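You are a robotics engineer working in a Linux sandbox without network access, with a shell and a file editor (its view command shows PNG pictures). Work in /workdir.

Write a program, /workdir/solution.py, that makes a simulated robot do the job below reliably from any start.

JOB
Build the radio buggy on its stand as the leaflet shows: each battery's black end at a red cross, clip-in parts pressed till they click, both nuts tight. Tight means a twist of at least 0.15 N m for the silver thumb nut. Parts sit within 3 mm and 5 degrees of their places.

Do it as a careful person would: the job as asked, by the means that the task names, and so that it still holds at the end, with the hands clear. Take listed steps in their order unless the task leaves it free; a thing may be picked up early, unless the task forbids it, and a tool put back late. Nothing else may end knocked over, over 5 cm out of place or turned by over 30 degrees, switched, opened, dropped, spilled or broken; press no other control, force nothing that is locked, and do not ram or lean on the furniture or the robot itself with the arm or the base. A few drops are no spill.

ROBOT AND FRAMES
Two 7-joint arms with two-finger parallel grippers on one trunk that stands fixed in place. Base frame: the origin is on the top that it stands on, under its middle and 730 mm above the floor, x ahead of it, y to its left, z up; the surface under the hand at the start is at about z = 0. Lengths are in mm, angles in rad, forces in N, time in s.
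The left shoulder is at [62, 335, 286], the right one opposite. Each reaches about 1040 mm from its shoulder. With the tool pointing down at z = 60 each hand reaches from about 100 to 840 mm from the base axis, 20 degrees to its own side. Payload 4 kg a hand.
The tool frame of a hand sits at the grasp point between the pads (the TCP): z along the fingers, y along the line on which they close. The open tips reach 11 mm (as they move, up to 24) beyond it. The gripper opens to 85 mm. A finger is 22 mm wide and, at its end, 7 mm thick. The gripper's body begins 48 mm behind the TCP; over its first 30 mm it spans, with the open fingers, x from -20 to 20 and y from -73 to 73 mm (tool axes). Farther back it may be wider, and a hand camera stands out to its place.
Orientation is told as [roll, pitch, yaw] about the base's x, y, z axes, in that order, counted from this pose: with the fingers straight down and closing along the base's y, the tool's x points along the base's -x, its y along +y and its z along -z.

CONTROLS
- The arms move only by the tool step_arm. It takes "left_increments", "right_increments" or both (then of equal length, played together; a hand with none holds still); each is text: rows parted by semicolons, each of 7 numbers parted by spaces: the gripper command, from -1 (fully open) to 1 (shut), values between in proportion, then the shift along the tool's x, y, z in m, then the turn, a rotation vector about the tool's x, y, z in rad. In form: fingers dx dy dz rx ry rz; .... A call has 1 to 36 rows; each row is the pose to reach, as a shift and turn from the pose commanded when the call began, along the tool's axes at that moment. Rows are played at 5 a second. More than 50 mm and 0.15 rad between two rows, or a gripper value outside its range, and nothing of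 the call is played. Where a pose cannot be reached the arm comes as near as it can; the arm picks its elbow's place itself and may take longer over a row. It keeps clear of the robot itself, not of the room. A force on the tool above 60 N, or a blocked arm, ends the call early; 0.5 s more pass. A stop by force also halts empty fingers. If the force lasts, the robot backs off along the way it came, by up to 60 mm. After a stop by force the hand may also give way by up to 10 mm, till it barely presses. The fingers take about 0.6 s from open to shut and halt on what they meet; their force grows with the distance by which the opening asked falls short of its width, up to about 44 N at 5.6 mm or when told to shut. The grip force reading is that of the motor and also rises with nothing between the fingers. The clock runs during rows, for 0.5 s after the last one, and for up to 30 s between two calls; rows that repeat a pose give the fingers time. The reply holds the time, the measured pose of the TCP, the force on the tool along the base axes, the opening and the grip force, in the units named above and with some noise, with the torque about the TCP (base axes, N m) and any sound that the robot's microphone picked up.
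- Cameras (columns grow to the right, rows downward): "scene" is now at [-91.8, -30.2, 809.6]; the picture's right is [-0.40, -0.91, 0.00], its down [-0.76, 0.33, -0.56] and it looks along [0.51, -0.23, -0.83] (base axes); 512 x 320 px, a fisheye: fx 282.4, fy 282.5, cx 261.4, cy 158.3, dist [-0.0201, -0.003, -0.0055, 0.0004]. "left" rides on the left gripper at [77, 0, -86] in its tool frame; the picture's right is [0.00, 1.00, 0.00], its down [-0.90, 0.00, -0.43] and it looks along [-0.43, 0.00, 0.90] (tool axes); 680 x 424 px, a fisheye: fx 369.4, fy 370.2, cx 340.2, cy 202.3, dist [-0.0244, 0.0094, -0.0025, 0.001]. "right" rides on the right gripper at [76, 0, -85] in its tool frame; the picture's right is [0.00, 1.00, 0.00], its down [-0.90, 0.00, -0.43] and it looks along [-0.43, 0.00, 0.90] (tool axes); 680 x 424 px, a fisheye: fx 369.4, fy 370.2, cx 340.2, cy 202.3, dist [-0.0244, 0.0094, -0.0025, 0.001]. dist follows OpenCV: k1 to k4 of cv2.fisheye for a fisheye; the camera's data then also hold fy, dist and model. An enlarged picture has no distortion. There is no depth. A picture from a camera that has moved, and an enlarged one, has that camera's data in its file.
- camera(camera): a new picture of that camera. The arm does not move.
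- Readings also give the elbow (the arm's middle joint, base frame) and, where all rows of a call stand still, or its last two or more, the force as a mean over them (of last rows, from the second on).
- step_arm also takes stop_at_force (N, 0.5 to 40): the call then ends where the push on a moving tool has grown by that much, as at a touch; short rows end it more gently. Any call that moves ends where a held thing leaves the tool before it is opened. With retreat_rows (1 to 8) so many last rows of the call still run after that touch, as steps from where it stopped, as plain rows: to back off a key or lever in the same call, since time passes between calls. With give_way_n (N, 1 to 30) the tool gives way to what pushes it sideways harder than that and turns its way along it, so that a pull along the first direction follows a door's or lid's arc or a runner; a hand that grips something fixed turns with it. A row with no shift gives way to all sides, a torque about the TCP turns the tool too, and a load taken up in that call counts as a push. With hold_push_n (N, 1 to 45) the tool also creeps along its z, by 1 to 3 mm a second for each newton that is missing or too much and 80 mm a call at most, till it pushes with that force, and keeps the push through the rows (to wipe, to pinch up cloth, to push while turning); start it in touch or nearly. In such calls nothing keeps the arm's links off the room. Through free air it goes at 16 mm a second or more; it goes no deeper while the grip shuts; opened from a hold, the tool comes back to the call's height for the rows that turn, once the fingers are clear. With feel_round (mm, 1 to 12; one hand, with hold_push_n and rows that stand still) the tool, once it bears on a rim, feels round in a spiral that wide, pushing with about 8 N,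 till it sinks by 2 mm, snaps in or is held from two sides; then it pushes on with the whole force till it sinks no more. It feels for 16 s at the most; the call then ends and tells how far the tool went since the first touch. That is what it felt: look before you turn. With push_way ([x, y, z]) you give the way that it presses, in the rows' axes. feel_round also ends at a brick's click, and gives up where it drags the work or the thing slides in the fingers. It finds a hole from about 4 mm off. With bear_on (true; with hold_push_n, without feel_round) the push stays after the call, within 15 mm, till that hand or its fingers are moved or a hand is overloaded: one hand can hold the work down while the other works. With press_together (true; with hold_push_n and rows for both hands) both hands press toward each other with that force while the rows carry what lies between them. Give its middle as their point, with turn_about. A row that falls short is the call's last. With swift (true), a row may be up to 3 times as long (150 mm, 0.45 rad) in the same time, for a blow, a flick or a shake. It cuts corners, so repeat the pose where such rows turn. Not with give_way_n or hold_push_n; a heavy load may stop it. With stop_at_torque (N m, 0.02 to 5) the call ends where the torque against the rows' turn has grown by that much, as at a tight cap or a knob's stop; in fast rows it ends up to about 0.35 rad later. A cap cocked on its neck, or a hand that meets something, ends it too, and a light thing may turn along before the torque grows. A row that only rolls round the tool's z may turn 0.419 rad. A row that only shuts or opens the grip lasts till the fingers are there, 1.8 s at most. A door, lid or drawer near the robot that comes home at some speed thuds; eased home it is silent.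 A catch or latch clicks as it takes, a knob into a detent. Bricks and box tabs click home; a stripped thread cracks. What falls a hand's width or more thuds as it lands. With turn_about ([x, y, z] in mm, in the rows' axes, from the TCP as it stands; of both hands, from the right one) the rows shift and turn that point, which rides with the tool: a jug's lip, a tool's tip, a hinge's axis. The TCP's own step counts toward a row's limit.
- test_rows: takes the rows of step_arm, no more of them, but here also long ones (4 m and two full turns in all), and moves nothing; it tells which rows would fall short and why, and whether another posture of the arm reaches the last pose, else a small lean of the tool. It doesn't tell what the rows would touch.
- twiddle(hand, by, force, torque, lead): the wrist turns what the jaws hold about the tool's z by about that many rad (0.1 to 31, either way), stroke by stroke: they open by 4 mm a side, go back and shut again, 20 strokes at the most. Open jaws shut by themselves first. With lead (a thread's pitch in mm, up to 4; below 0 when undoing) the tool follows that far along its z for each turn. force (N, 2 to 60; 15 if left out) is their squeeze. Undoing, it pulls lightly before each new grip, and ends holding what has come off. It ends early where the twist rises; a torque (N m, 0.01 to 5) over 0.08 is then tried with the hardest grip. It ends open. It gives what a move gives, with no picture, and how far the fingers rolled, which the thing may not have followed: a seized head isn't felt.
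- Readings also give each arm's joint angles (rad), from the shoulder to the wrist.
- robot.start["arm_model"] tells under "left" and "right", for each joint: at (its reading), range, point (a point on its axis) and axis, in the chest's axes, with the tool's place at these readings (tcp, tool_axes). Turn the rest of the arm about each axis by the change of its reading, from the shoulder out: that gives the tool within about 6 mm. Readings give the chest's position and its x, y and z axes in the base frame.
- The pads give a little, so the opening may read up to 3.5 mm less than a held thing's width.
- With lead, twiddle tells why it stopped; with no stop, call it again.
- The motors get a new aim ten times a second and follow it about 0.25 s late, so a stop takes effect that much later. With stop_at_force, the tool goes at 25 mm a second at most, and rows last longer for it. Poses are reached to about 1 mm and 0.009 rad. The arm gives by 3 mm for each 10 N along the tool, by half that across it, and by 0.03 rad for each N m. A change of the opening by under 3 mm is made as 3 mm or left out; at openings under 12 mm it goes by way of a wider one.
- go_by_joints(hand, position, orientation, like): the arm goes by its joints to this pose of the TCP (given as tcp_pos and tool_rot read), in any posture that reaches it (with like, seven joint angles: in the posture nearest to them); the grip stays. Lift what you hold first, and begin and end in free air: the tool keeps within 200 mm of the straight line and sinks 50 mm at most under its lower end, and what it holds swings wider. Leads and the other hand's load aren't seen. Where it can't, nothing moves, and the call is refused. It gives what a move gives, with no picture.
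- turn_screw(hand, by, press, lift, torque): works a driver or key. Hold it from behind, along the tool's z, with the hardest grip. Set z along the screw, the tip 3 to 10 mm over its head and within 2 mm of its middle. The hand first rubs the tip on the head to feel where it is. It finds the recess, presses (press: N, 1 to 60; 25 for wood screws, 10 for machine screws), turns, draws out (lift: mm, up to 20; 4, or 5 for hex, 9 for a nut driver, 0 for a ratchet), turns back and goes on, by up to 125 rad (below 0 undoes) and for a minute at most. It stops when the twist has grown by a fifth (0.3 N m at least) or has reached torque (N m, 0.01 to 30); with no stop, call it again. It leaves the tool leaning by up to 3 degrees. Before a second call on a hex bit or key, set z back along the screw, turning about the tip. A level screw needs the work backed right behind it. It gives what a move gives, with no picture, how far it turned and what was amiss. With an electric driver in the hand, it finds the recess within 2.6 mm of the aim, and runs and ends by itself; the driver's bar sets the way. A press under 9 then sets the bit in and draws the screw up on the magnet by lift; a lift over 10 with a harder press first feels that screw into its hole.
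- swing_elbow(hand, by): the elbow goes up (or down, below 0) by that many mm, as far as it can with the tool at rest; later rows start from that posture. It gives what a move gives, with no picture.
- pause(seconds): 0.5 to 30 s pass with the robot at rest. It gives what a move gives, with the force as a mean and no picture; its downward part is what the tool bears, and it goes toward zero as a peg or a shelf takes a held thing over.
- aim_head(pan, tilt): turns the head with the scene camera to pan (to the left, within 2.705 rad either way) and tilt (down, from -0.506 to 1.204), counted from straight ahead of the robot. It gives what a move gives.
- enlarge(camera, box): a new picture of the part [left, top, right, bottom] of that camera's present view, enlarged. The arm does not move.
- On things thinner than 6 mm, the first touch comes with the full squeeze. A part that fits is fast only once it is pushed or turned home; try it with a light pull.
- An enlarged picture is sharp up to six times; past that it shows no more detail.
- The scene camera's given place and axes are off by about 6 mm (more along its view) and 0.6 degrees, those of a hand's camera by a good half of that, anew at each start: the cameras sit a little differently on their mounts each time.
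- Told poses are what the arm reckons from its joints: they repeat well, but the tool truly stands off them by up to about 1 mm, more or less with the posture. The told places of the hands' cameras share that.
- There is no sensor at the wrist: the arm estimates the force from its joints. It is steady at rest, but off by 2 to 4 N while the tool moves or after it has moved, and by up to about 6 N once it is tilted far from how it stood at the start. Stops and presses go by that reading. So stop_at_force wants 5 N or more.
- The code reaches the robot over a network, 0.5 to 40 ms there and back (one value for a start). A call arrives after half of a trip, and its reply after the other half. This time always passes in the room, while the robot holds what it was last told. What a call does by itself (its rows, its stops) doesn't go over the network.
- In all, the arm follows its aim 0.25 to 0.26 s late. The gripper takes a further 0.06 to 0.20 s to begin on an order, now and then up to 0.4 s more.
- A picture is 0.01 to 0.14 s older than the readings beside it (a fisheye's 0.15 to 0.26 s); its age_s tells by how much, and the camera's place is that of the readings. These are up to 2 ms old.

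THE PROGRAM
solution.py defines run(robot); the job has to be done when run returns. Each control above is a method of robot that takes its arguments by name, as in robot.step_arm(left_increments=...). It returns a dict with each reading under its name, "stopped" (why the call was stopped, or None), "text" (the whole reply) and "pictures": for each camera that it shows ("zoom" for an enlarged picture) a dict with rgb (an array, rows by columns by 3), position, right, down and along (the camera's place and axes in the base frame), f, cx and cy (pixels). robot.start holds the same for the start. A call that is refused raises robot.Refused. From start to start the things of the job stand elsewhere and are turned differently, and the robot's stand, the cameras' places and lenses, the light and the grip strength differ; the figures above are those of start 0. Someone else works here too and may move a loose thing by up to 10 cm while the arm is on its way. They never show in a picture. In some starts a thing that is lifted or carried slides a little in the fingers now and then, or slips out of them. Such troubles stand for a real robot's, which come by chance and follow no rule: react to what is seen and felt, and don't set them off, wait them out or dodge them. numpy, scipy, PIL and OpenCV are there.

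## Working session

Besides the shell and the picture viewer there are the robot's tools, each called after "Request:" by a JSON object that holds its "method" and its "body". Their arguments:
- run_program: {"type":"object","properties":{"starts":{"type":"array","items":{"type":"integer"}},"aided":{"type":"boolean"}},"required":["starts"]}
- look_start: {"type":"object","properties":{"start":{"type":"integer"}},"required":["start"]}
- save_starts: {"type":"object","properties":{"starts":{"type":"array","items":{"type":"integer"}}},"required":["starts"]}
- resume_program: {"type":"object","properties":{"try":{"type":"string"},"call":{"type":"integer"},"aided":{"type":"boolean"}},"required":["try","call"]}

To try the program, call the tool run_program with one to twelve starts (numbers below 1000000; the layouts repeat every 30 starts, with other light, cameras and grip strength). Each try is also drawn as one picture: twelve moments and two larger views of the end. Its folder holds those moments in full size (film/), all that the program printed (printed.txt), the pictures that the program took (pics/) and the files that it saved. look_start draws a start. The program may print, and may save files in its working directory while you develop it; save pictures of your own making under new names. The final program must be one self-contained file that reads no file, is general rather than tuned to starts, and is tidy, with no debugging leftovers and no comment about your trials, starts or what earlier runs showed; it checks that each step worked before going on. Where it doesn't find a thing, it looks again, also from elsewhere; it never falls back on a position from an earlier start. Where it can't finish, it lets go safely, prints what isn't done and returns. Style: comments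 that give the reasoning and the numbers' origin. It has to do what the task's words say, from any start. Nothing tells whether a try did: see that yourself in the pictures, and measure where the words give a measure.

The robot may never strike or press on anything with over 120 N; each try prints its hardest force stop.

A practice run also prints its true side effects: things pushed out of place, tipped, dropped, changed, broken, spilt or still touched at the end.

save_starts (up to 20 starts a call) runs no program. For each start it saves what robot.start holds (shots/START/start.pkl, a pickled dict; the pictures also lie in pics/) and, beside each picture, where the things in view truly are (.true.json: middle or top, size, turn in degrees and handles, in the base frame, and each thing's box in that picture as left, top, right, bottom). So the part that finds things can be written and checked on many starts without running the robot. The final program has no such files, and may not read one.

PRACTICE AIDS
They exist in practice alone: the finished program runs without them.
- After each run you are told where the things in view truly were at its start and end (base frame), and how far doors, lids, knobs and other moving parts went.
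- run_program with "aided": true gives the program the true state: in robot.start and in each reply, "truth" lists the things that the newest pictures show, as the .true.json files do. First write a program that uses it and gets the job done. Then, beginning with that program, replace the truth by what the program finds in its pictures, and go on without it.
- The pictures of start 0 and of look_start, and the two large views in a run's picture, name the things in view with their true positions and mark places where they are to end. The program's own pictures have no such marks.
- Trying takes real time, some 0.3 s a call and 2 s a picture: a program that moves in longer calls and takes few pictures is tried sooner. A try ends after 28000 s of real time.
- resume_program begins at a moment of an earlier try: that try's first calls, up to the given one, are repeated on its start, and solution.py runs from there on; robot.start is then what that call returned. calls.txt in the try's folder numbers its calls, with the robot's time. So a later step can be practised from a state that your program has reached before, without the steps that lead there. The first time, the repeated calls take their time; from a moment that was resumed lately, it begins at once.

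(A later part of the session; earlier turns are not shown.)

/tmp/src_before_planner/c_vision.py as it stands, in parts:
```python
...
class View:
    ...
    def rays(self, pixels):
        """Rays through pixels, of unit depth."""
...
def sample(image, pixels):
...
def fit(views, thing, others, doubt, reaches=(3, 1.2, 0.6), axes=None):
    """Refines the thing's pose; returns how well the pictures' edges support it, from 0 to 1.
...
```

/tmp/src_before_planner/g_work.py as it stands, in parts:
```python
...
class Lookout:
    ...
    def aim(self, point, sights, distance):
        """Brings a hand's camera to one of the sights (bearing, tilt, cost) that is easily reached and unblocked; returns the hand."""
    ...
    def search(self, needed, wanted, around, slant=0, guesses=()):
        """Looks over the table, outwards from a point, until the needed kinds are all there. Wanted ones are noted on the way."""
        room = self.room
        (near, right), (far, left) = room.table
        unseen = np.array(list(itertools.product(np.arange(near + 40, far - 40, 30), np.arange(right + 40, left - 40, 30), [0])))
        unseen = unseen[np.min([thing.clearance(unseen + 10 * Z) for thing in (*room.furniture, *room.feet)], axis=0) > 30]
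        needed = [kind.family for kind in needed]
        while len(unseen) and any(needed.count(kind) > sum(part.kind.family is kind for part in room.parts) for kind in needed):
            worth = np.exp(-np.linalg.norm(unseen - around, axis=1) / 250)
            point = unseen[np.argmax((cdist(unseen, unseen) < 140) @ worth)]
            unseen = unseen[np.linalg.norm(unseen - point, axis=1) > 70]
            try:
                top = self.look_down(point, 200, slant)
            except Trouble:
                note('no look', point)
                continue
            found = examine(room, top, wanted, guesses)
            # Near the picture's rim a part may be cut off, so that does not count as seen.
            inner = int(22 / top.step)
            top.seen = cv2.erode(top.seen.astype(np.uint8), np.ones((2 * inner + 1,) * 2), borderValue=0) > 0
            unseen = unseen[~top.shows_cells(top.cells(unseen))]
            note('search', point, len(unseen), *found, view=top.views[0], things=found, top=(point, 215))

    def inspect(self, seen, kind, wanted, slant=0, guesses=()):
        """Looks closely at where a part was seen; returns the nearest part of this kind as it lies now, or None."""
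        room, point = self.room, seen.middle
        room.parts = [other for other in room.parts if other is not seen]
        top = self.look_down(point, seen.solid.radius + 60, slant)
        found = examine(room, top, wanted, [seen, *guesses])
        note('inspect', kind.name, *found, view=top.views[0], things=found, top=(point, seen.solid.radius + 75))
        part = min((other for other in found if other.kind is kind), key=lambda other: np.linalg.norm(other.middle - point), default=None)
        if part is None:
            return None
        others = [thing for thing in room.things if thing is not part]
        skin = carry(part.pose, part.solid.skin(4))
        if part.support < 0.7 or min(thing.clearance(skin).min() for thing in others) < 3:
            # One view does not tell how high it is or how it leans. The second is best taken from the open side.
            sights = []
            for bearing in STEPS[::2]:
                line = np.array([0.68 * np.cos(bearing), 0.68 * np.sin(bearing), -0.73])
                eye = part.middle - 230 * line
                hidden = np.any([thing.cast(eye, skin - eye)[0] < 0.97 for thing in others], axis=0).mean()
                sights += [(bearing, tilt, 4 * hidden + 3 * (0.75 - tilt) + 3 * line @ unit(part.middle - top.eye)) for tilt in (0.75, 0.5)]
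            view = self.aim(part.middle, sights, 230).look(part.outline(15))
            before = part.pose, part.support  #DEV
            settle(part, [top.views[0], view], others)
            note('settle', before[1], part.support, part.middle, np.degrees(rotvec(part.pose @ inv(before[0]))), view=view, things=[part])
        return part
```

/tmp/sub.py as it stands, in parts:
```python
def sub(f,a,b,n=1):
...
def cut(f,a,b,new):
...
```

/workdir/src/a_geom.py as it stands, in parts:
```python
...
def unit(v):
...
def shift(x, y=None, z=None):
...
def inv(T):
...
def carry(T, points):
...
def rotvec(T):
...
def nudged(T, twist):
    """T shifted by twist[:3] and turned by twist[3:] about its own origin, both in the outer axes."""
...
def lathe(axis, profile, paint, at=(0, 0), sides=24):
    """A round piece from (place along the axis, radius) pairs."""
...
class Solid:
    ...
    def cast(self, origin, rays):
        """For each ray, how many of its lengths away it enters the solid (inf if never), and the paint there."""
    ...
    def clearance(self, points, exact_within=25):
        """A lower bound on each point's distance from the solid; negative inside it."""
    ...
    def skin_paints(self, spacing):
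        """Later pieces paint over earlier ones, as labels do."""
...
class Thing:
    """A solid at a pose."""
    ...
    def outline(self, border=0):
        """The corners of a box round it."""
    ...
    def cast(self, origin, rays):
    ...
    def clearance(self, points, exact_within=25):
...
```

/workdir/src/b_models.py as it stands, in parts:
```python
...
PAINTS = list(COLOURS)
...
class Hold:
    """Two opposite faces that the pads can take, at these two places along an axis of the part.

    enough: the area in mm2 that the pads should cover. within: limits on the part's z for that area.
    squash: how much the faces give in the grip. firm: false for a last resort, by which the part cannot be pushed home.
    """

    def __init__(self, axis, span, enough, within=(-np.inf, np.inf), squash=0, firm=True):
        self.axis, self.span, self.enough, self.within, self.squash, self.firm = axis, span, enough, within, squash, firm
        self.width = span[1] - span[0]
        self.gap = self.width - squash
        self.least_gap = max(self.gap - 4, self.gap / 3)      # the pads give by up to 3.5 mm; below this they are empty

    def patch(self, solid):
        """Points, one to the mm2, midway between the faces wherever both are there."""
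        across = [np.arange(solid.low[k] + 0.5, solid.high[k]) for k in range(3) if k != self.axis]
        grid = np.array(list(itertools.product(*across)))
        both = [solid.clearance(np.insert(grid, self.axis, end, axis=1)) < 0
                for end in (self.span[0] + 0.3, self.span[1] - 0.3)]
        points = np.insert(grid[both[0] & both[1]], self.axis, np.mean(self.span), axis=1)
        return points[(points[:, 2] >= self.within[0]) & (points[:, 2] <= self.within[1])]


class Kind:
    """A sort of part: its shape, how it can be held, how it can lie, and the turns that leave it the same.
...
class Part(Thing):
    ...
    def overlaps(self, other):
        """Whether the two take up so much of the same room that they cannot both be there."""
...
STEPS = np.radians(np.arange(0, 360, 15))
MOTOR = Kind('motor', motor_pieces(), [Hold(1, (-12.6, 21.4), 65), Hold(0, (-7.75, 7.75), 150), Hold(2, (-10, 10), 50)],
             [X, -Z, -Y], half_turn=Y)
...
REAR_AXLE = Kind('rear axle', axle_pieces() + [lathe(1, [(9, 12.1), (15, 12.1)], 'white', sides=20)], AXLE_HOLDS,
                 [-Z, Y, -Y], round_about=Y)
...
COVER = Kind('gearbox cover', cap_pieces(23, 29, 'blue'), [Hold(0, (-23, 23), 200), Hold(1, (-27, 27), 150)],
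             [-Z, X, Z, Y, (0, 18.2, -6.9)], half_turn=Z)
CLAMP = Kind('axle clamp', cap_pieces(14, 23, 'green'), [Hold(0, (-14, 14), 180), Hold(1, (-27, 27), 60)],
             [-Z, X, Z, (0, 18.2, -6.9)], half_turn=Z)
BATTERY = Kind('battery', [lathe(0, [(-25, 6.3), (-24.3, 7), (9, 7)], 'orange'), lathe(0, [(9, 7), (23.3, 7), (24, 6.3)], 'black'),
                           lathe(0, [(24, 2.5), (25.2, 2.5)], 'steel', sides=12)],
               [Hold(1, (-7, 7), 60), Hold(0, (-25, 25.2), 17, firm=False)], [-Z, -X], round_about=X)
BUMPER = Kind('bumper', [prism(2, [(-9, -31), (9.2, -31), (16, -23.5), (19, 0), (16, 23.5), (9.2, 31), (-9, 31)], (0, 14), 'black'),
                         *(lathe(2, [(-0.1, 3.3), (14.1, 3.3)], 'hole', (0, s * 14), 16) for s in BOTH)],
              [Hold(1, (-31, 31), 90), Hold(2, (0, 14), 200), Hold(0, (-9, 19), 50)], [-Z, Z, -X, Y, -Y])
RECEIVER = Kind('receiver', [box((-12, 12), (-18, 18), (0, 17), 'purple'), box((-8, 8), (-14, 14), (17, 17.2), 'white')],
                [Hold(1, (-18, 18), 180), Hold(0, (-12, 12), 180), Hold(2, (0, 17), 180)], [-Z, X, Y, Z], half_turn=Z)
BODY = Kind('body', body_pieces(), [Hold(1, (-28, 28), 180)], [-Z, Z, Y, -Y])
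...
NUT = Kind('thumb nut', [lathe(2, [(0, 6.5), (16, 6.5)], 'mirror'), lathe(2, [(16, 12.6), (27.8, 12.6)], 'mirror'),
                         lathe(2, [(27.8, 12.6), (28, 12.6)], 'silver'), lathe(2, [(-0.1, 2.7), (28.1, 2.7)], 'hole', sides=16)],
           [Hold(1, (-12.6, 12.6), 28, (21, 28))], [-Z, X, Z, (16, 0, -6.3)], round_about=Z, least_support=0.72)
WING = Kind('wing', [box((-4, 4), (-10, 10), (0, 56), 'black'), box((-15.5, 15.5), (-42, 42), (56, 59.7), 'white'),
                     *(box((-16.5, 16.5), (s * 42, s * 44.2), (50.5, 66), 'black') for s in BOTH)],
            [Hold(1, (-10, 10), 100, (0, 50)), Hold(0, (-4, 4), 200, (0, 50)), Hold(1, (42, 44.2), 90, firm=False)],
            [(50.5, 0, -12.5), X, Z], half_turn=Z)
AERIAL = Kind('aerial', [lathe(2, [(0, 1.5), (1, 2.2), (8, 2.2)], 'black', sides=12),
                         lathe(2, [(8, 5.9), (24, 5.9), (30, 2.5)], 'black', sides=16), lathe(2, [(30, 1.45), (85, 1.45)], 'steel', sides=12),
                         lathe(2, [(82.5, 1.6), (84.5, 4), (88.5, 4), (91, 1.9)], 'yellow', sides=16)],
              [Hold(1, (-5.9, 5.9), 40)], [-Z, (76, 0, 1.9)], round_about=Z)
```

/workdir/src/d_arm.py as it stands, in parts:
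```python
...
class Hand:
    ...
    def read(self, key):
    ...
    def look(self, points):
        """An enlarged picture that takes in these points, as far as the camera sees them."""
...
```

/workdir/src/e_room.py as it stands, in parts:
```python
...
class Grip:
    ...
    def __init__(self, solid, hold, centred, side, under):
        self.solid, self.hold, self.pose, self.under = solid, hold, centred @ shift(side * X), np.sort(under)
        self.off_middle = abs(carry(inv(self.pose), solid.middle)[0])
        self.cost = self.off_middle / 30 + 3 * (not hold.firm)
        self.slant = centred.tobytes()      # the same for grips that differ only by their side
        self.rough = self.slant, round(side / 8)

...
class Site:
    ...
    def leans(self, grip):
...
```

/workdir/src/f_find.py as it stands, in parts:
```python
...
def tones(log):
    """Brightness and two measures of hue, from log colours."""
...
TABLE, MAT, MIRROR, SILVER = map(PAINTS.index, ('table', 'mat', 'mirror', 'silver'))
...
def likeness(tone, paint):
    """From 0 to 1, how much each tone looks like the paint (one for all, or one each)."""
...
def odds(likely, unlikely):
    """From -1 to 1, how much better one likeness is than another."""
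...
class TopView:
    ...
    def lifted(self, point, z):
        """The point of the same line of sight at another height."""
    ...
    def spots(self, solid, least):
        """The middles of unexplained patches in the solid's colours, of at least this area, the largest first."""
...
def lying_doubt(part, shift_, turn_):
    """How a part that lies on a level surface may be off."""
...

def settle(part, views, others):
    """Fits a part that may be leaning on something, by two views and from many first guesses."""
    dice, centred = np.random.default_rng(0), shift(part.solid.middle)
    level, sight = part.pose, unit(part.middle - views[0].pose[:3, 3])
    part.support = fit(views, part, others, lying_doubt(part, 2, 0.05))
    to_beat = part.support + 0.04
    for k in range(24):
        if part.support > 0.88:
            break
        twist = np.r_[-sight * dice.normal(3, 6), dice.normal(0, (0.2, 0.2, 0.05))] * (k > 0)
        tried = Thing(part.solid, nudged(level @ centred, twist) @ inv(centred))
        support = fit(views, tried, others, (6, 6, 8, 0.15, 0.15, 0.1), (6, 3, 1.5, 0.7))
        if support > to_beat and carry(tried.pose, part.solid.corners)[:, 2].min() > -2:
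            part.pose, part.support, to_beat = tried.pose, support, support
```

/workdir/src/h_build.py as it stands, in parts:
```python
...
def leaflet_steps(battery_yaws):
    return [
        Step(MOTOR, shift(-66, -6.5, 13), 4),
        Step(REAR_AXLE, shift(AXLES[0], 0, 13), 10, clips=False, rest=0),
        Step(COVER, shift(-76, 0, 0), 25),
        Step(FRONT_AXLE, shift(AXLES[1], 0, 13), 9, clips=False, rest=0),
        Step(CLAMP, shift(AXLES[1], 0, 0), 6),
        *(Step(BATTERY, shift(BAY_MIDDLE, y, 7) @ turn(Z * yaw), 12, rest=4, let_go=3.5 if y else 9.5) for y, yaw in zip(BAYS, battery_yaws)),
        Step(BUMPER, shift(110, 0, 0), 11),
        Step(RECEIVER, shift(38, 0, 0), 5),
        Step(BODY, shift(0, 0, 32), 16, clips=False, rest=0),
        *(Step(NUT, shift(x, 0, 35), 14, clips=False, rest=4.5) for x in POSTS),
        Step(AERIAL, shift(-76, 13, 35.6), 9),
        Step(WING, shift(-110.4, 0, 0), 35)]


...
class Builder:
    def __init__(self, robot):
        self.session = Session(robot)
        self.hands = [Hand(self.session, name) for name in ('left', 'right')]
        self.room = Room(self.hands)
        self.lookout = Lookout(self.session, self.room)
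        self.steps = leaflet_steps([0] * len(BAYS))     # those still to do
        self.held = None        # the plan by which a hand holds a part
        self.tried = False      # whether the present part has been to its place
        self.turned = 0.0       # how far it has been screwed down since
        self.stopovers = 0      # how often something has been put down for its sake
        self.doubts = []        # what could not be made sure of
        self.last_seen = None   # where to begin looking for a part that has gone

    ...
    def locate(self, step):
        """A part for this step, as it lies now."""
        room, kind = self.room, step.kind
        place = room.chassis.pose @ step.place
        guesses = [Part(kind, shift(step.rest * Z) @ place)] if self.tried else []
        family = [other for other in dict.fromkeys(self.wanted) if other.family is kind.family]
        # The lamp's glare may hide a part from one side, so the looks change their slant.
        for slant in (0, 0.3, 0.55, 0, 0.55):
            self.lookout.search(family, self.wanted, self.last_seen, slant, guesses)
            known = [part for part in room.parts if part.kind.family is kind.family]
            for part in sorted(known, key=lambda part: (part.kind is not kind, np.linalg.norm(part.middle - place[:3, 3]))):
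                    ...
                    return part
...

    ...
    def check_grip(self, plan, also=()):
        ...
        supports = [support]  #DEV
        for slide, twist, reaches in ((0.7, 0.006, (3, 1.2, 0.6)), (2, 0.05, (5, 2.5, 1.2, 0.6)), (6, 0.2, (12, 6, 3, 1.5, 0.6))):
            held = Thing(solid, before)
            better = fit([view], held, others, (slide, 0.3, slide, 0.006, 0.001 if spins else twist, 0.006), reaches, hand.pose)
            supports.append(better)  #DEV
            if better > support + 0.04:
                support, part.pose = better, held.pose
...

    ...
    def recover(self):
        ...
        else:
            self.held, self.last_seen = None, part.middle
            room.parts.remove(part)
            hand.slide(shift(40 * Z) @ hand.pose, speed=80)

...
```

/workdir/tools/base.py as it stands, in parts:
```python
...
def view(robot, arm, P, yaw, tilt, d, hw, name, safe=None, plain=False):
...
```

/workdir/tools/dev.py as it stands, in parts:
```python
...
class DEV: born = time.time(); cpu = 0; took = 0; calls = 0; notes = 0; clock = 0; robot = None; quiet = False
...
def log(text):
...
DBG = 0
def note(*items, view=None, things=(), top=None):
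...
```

View /workdir/view/a.png

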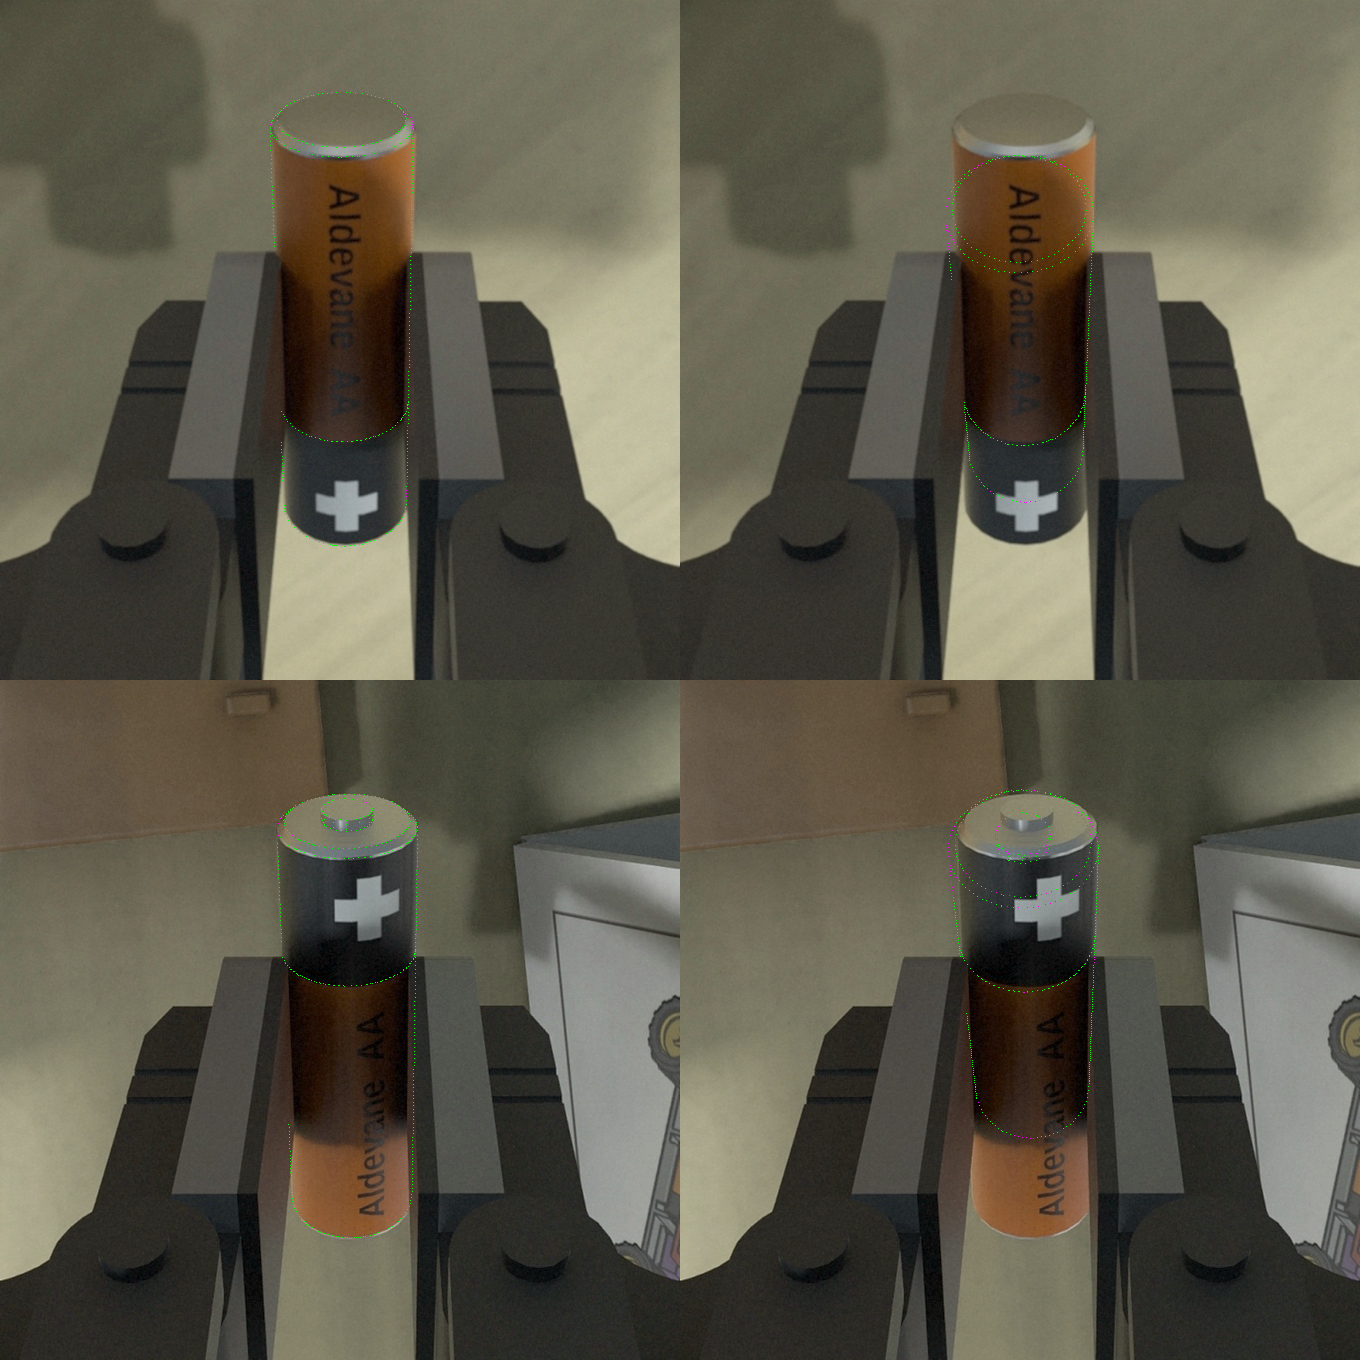

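```bash
cd /workdir && python3 - <<'E'
exec(open('/tmp/sub.py').read())
f='src/b_models.py'
cut(f,"BATTERY = Kind(","BUMPER = Kind(",'''BATTERY = Kind('battery', [lathe(0, [(-25, 6.3), (-24.3, 7)], 'steel'), lathe(0, [(23.3, 7), (24, 6.3)], 'steel'),
                           lathe(0, [(-24.3, 7), (9, 7)], 'orange'), lathe(0, [(9, 7), (23.3, 7)], 'black'),
                           lathe(0, [(24, 2.5), (25.2, 2.5)], 'steel', sides=12)],
               [Hold(1, (-7, 7), 60, bite=2.5), Hold(0, (-25, 25.2), 17, firm=False)], [-Z, -X], round_about=X)
''')
sub(f,'''    squash: how much the faces give in the grip. firm: false for a last resort, by which the part cannot be pushed home.
''','''    squash: how much the faces give in the grip. bite: how much further the tips have to go, lest a round part be squeezed out.
    firm: false for a last resort, by which the part cannot be pushed home.
''')
sub(f,'squash=0, firm=True):','squash=0, bite=0, firm=True):')
sub(f,'''        self.axis, self.span, self.enough, self.within, self.squash, self.firm = axis, span, enough, within, squash, firm
''','''        self.axis, self.span, self.enough, self.within = axis, span, enough, within
        self.squash, self.bite, self.firm = squash, bite, firm
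''')
sub('src/e_room.py','np.sort(under)','np.sort(under) + hold.bite')
f='src/h_build.py'
sub(f,'let_go=3.5 if y else 9.5','let_go=7 if y else 12.5')
sub(f,'''        for slide, twist, reaches in ((0.7, 0.006, (3, 1.2, 0.6)), (2, 0.05, (5, 2.5, 1.2, 0.6)), (6, 0.2, (12, 6, 3, 1.5, 0.6))):''',
'''        for slide, twist, reach, gain in ((0.7, 0.006, (3,), 0.04), (2, 0.05, (5, 2.5), 0.04), (6, 0.2, (12, 6, 3), 0.12)):''')
sub(f,'twist, 0.006), reaches, hand.pose)','twist, 0.006), (*reach, 1.2, 0.6), hand.pose)')
sub(f,'if better > support + 0.04:','if better > support + gain:')
f='src/f_find.py'
cut(f,'def settle(',None,'''class Evidence:
    """How well poses of a part account for the colours in a picture, beyond what is known to be there."""

    def __init__(self, view, part, others):
        # Some 2000 points stand for the part; the picture is taken in cells so large that these leave no holes.
        spacing = round(np.sqrt(len(part.solid.skin(2)) / 500), 1)
        self.view, self.points, self.paints = view, part.solid.skin(spacing), part.solid.skin_paints(spacing)
        self.step = 1.2 * spacing * view.f / np.linalg.norm(part.middle - view.pose[:3, 3])
        pixels = np.stack(np.meshgrid(*(np.arange(0, size, self.step) for size in view.size), indexing='ij'), -1)
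        depth, paints = (a.reshape(pixels.shape[:2]) for a in view.cast([*others, *view.cover], pixels.reshape(-1, 2)))
        self.depth = np.minimum(depth, view.pose[2, 3] / np.maximum(-view.rays(pixels)[..., 2], 1e-3)) + spacing
        tone = tones(np.log((np.exp(sample(view.log, pixels)) - 6) * view.mount.gains + 6))
        ground = np.max([likeness(tone, paint) * cv2.dilate((paints == paint).astype(np.uint8), np.ones((3, 3)))
                         for paint in np.unique(paints)] + [likeness(tone, MAT)], axis=0)
        self.odds = np.array([odds(likeness(tone, paint), ground) for paint in range(len(PAINTS))])

    def score(self, pose):
        local = carry(inv(self.view.pose) @ pose, self.points)
        order = np.argsort(-local[:, 2])        # the nearest point is drawn last
        cells = np.round((self.view.centre + self.view.f * local[order, :2] / local[order, 2:]) / self.step).astype(int)
        within = ((cells >= 0) & (cells < self.depth.shape)).all(1)
        order, (u, v), drawn = order[within], cells[within].T, np.zeros(self.depth.shape, np.float32)
        drawn[u, v] = self.odds[self.paints[order], u, v] * (local[order, 2] < self.depth[u, v])
        return drawn.sum()


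def agreed(views, thing, others):
    """How well the edges in all views support a pose. Each view may be off by the millimetre that the arm is."""
    return np.mean([fit([view], Thing(thing.solid, thing.pose), others, (0.5, 0.5, 0.5, 0.003, 0.003, 0.003), (1.5, 0.7)) for view in views])


def settle(part, views, others):
    """Finds how a part lies that may lean on something or have fallen: roughly by its colours, then by its edges."""
    dice, solid, centred = np.random.default_rng(0), part.solid, shift(part.solid.middle)
    evidence = [Evidence(view, part, others) for view in views]

    def score(pose):
        return sum(one.score(pose) for one in evidence)

    def climb(pose, sizes):
        """Random nudges of these sizes in mm, of which those are kept that do good."""
        best = score(pose)
        for size in sizes:
            twist = dice.normal(0, size, 6) * np.repeat((1, 1.5 / solid.radius), 3) * (dice.random(6) < 0.5)
            tried = nudged(pose @ centred, twist) @ inv(centred)
            better = score(tried)
            if better > best:
                best, pose = better, tried
        return best, pose

    seeds = [shift(part.middle - carry(lying, solid.middle)) @ lying for lying in part.kind.lyings]
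    rough = sorted((climb(seed, np.linspace(12, 4, 50)) for seed in (part.pose, *seeds)), key=lambda item: -item[0])
    found = [Thing(solid, pose) for pose in (part.pose, *(climb(pose, np.geomspace(6, 0.5, 250))[1] for _, pose in rough[:12]))]
    supports = []
    for thing in found:
        fit(views, thing, others, (3, 3, 3, 0.1, 0.1, 0.1), (4, 2, 1))
        # It can neither hover nor lie inside anything.
        skin = carry(thing.pose, solid.skin(2))
        nearest = min(skin[:, 2].min(), *(other.clearance(skin).min() for other in others))
        supports.append(agreed(views, thing, others) - 0.05 * max(0, abs(nearest) - 1.5))
    scores = np.array([score(thing.pose) for thing in found])
    best = np.argmax(supports + 0.5 * scores / np.abs(scores).max())
    if DBG: print(*['%.2f %4.0f %s %s' % (a, b, t.middle, t.pose[2, :3]) for a, b, t in zip(supports, scores, found)], best, sep='\\n')  #DEV
    part.pose, part.support = found[best].pose, supports[best]
''')
f='src/g_work.py'
cut(f,"        others = [thing for thing in room.things if thing is not part]\n        skin",None,'''        skin = carry(part.pose, part.solid.skin(4))
        if room.misses or part.support < 0.7 or min(thing.clearance(skin).min() for thing in room.things if thing is not part) < 3:
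            self.study(part, top.views[0])
        return part if part in room.parts else None

    def study(self, part, view):
        """Looks from more sides at a part, as one view does not tell how high it is or how it leans. What proves false is struck off."""
        room, views = self.room, [view]
        # Its like may have been seen in its stead, so those must not hide it.
        others = [thing for thing in room.things if thing.solid is not part.solid]
        skin = carry(part.pose, part.solid.skin(4))
        note('study', part, view=view, things=[part])
        while len(views) < 4:
            sights = []
            for bearing in STEPS[::2]:
                line = np.array([0.68 * np.cos(bearing), 0.68 * np.sin(bearing), -0.73])
                eye = part.middle - 230 * line
                hidden = np.any([thing.cast(eye, skin - eye)[0] < 0.97 for thing in others], axis=0).mean()
                alike = max(line @ unit(part.middle - view.pose[:3, 3]) for view in views)
                sights += [(bearing, tilt, 4 * hidden + 3 * (0.75 - tilt) + 8 * alike) for tilt in (0.75, 0.5)]
            views.append(self.aim(part.middle, sights, 230).look(part.outline(30)))
            note('study+', view=views[-1], things=[part])
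            if len(views) == 2 and part.support > 0.7:
                level = Thing(part.solid, part.pose)
                fit(views, level, others, lying_doubt(part, 2, 0.05))
                if min(agreed([view], level, others) for view in views) > 0.82:
                    part.pose = level.pose
                    note('settle level', part)
                    return
        before = part.pose  #DEV
        settle(part, views, others)
        note('settle', part, np.degrees(rotvec(part.pose @ inv(before))), view=views[-1], things=[part])
        room.parts = [other for other in room.parts if other is not part]
        if part.support > part.kind.least_support + 0.05:
            room.parts = [other for other in room.parts if not other.overlaps(part)] + [part]
''')
sub(f,'''        needed = [kind.family for kind in needed]
        while len(unseen) and any(needed.count(kind) > sum(part.kind.family is kind for part in room.parts) for kind in needed):
''','''
        def lacking():
            families = collections.Counter(kind.family for kind in needed)
            families.subtract(part.kind.family for part in room.parts)
            return [kind for kind in needed if families[kind.family] > 0]

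        while len(unseen) and lacking():
''')
sub(f,'''            note('search', point, len(unseen), *found, view=top.views[0], things=found, top=(point, 215))
''','''            note('search', point, len(unseen), *found, view=top.views[0], things=found, top=(point, 215))
            if len({kind.family for kind in lacking()}) == 1:
                self.rummage(top, lacking()[0])

    def rummage(self, top, kind):
        """A part that has fallen on something may lie anyhow, so a patch of its colours that nothing accounts for is studied."""
        for spot in top.spots(kind.solid, 0.06 * len(kind.solid.skin(2)))[:2]:
            level = self.room.level(top.lifted(spot, 30))
            part = Part(kind, shift(top.lifted(spot, level + 10) - carry(kind.rests[0], kind.solid.middle)) @ kind.rests[0])
            self.study(part, top.views[0])
            if part in self.room.parts:
                break
''')
f='src/h_build.py'
sub(f,'''            self.held, self.last_seen = None, part.middle
            room.parts.remove(part)
''','''            self.held, self.last_seen, self.lost = None, part.middle, part
            room.parts.remove(part)
''')
sub(f,'''        self.last_seen = None ''','''        self.lost = None        # a part that has slipped out of the hand
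        self.last_seen = None ''')
sub(f,'''        # The lamp's glare may hide''','''        if self.lost:
            # Even if there is another like it: it may have fallen on the buggy.
            like = [part.kind for part in (self.lost, *room.parts) if part.kind.family is self.lost.kind.family]
            self.lost = None
            self.lookout.search(like, self.wanted, self.last_seen, 0, guesses)
        # The lamp's glare may hide''')
E
python3 - <<'E'
exec(''.join(open(f).read() for f in sorted(__import__('glob').glob('/workdir/src/[a-y]_*.py'))))
for k in (MOTOR,REAR_AXLE,COVER,CLAMP,BATTERY,BUMPER,RECEIVER,BODY,NUT,WING,AERIAL):
    n=len(k.solid.skin(2)); s=round(np.sqrt(n/500),1); print(k.name,n,s,len(k.solid.skin(s)),len(k.lyings),0.06*n)
E
```

```text
motor 794 1.3 1679 60 47.64
rear axle 4337 2.9 2169 26 260.21999999999997
gearbox cover 3050 2.5 1938 96 183.0
axle clamp 1924 2.0 1924 72 115.44
battery 996 1.4 1815 25 59.76
bumper 1472 1.7 2066 120 88.32
receiver 930 1.4 1876 72 55.8
body 9423 4.3 1408 96 565.38
thumb nut 1079 1.5 1568 50 64.74
wing 2859 2.4 1944 60 171.54
aerial 663 1.2 1672 25 39.78
```

```bash
cd /workdir && ls && wc -l src/*.py && ls tools && ls runs | tail -20 && cat tools/mk.sh && cat tools/main_dev.py
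```

```text
pics
runs
shots
solution.py
src
start0
tools
view
   234 src/a_geom.py
   254 src/b_models.py
   217 src/c_vision.py
   240 src/d_arm.py
   397 src/e_room.py
   335 src/f_find.py
   183 src/g_work.py
   451 src/h_build.py
    17 src/z_main.py
  2328 total
ba.py
base.py
colours.py
dev.py
good.py
lg.sh
m2.py
m_ch.py
m_parts.py
main_aided.py
main_dev.py
meas.py
mk.sh
mont.py
o2.py
offline.py
ortho.py
probe.py
shown.py
sm.py
st.py
surv.py
t_all.py
t_find.py
t_grid.py
t_head.py
t_plan.py
t_stage.py
t_view.py
tab.py
truth.py
030_start2
031_start1
032_start1
032_start2
033_start1
034_start10
034_start17
034_start4
034_start7
035_start11
035_start18
035_start34
035_start40
035_start47
035_start8
036_start18
037_start13
037_start38
037_start47
037_start48
#!/bin/bash
# mk.sh [dev main file [state.pkl]]: library + dev helpers + main -> solution.py ; no argument: the final program
cd /workdir
if [ -n "$1" ]; then
  cat src/[a-y]_*.py tools/dev.py tools/truth.py > solution.py
  if [ -n "$2" ]; then python3 -c "
import sys,zlib,base64,pickle
d=open('$2','rb').read(); print('STATE = pickle.loads(zlib.decompress(base64.b64decode(%r)))'%base64.b64encode(d)); print('resume at call',pickle.loads(zlib.decompress(d))['calls'],file=sys.stderr)" >> solution.py; else echo "STATE = None" >> solution.py; fi
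  echo "COUNT = ${COUNT:-15}" >> solution.py; cat "$1" >> solution.py
else cat src/*.py | grep -v -E '^\s*note\(|#DEV$' > solution.py; grep -n -E 'note\(|DEV|DBG' solution.py; fi
python3 -m py_compile solution.py && rm -rf __pycache__

def run(robot):
    log(str([(k, resource.getrlimit(getattr(resource, k))) for k in ("RLIMIT_AS", "RLIMIT_CPU", "RLIMIT_DATA", "RLIMIT_FSIZE")])) if DBG else None
    try:
        if STATE is None:
            b = Builder(Counting(robot)); DEV.room = b.room
            b.prepare()
            note('parts', len(b.room.parts))
            checkpoint(b, '0')
        else:
            b = restore(robot, STATE)
        for _ in range(COUNT):
            if b.steps:
                b.do_next(); checkpoint(b, str(15 - len(b.steps)))
        if COUNT and not b.steps: b.lookout.park(); print('built')
    except Exception:
        log(traceback.format_exc()); print(traceback.format_exc()[-150:])
```

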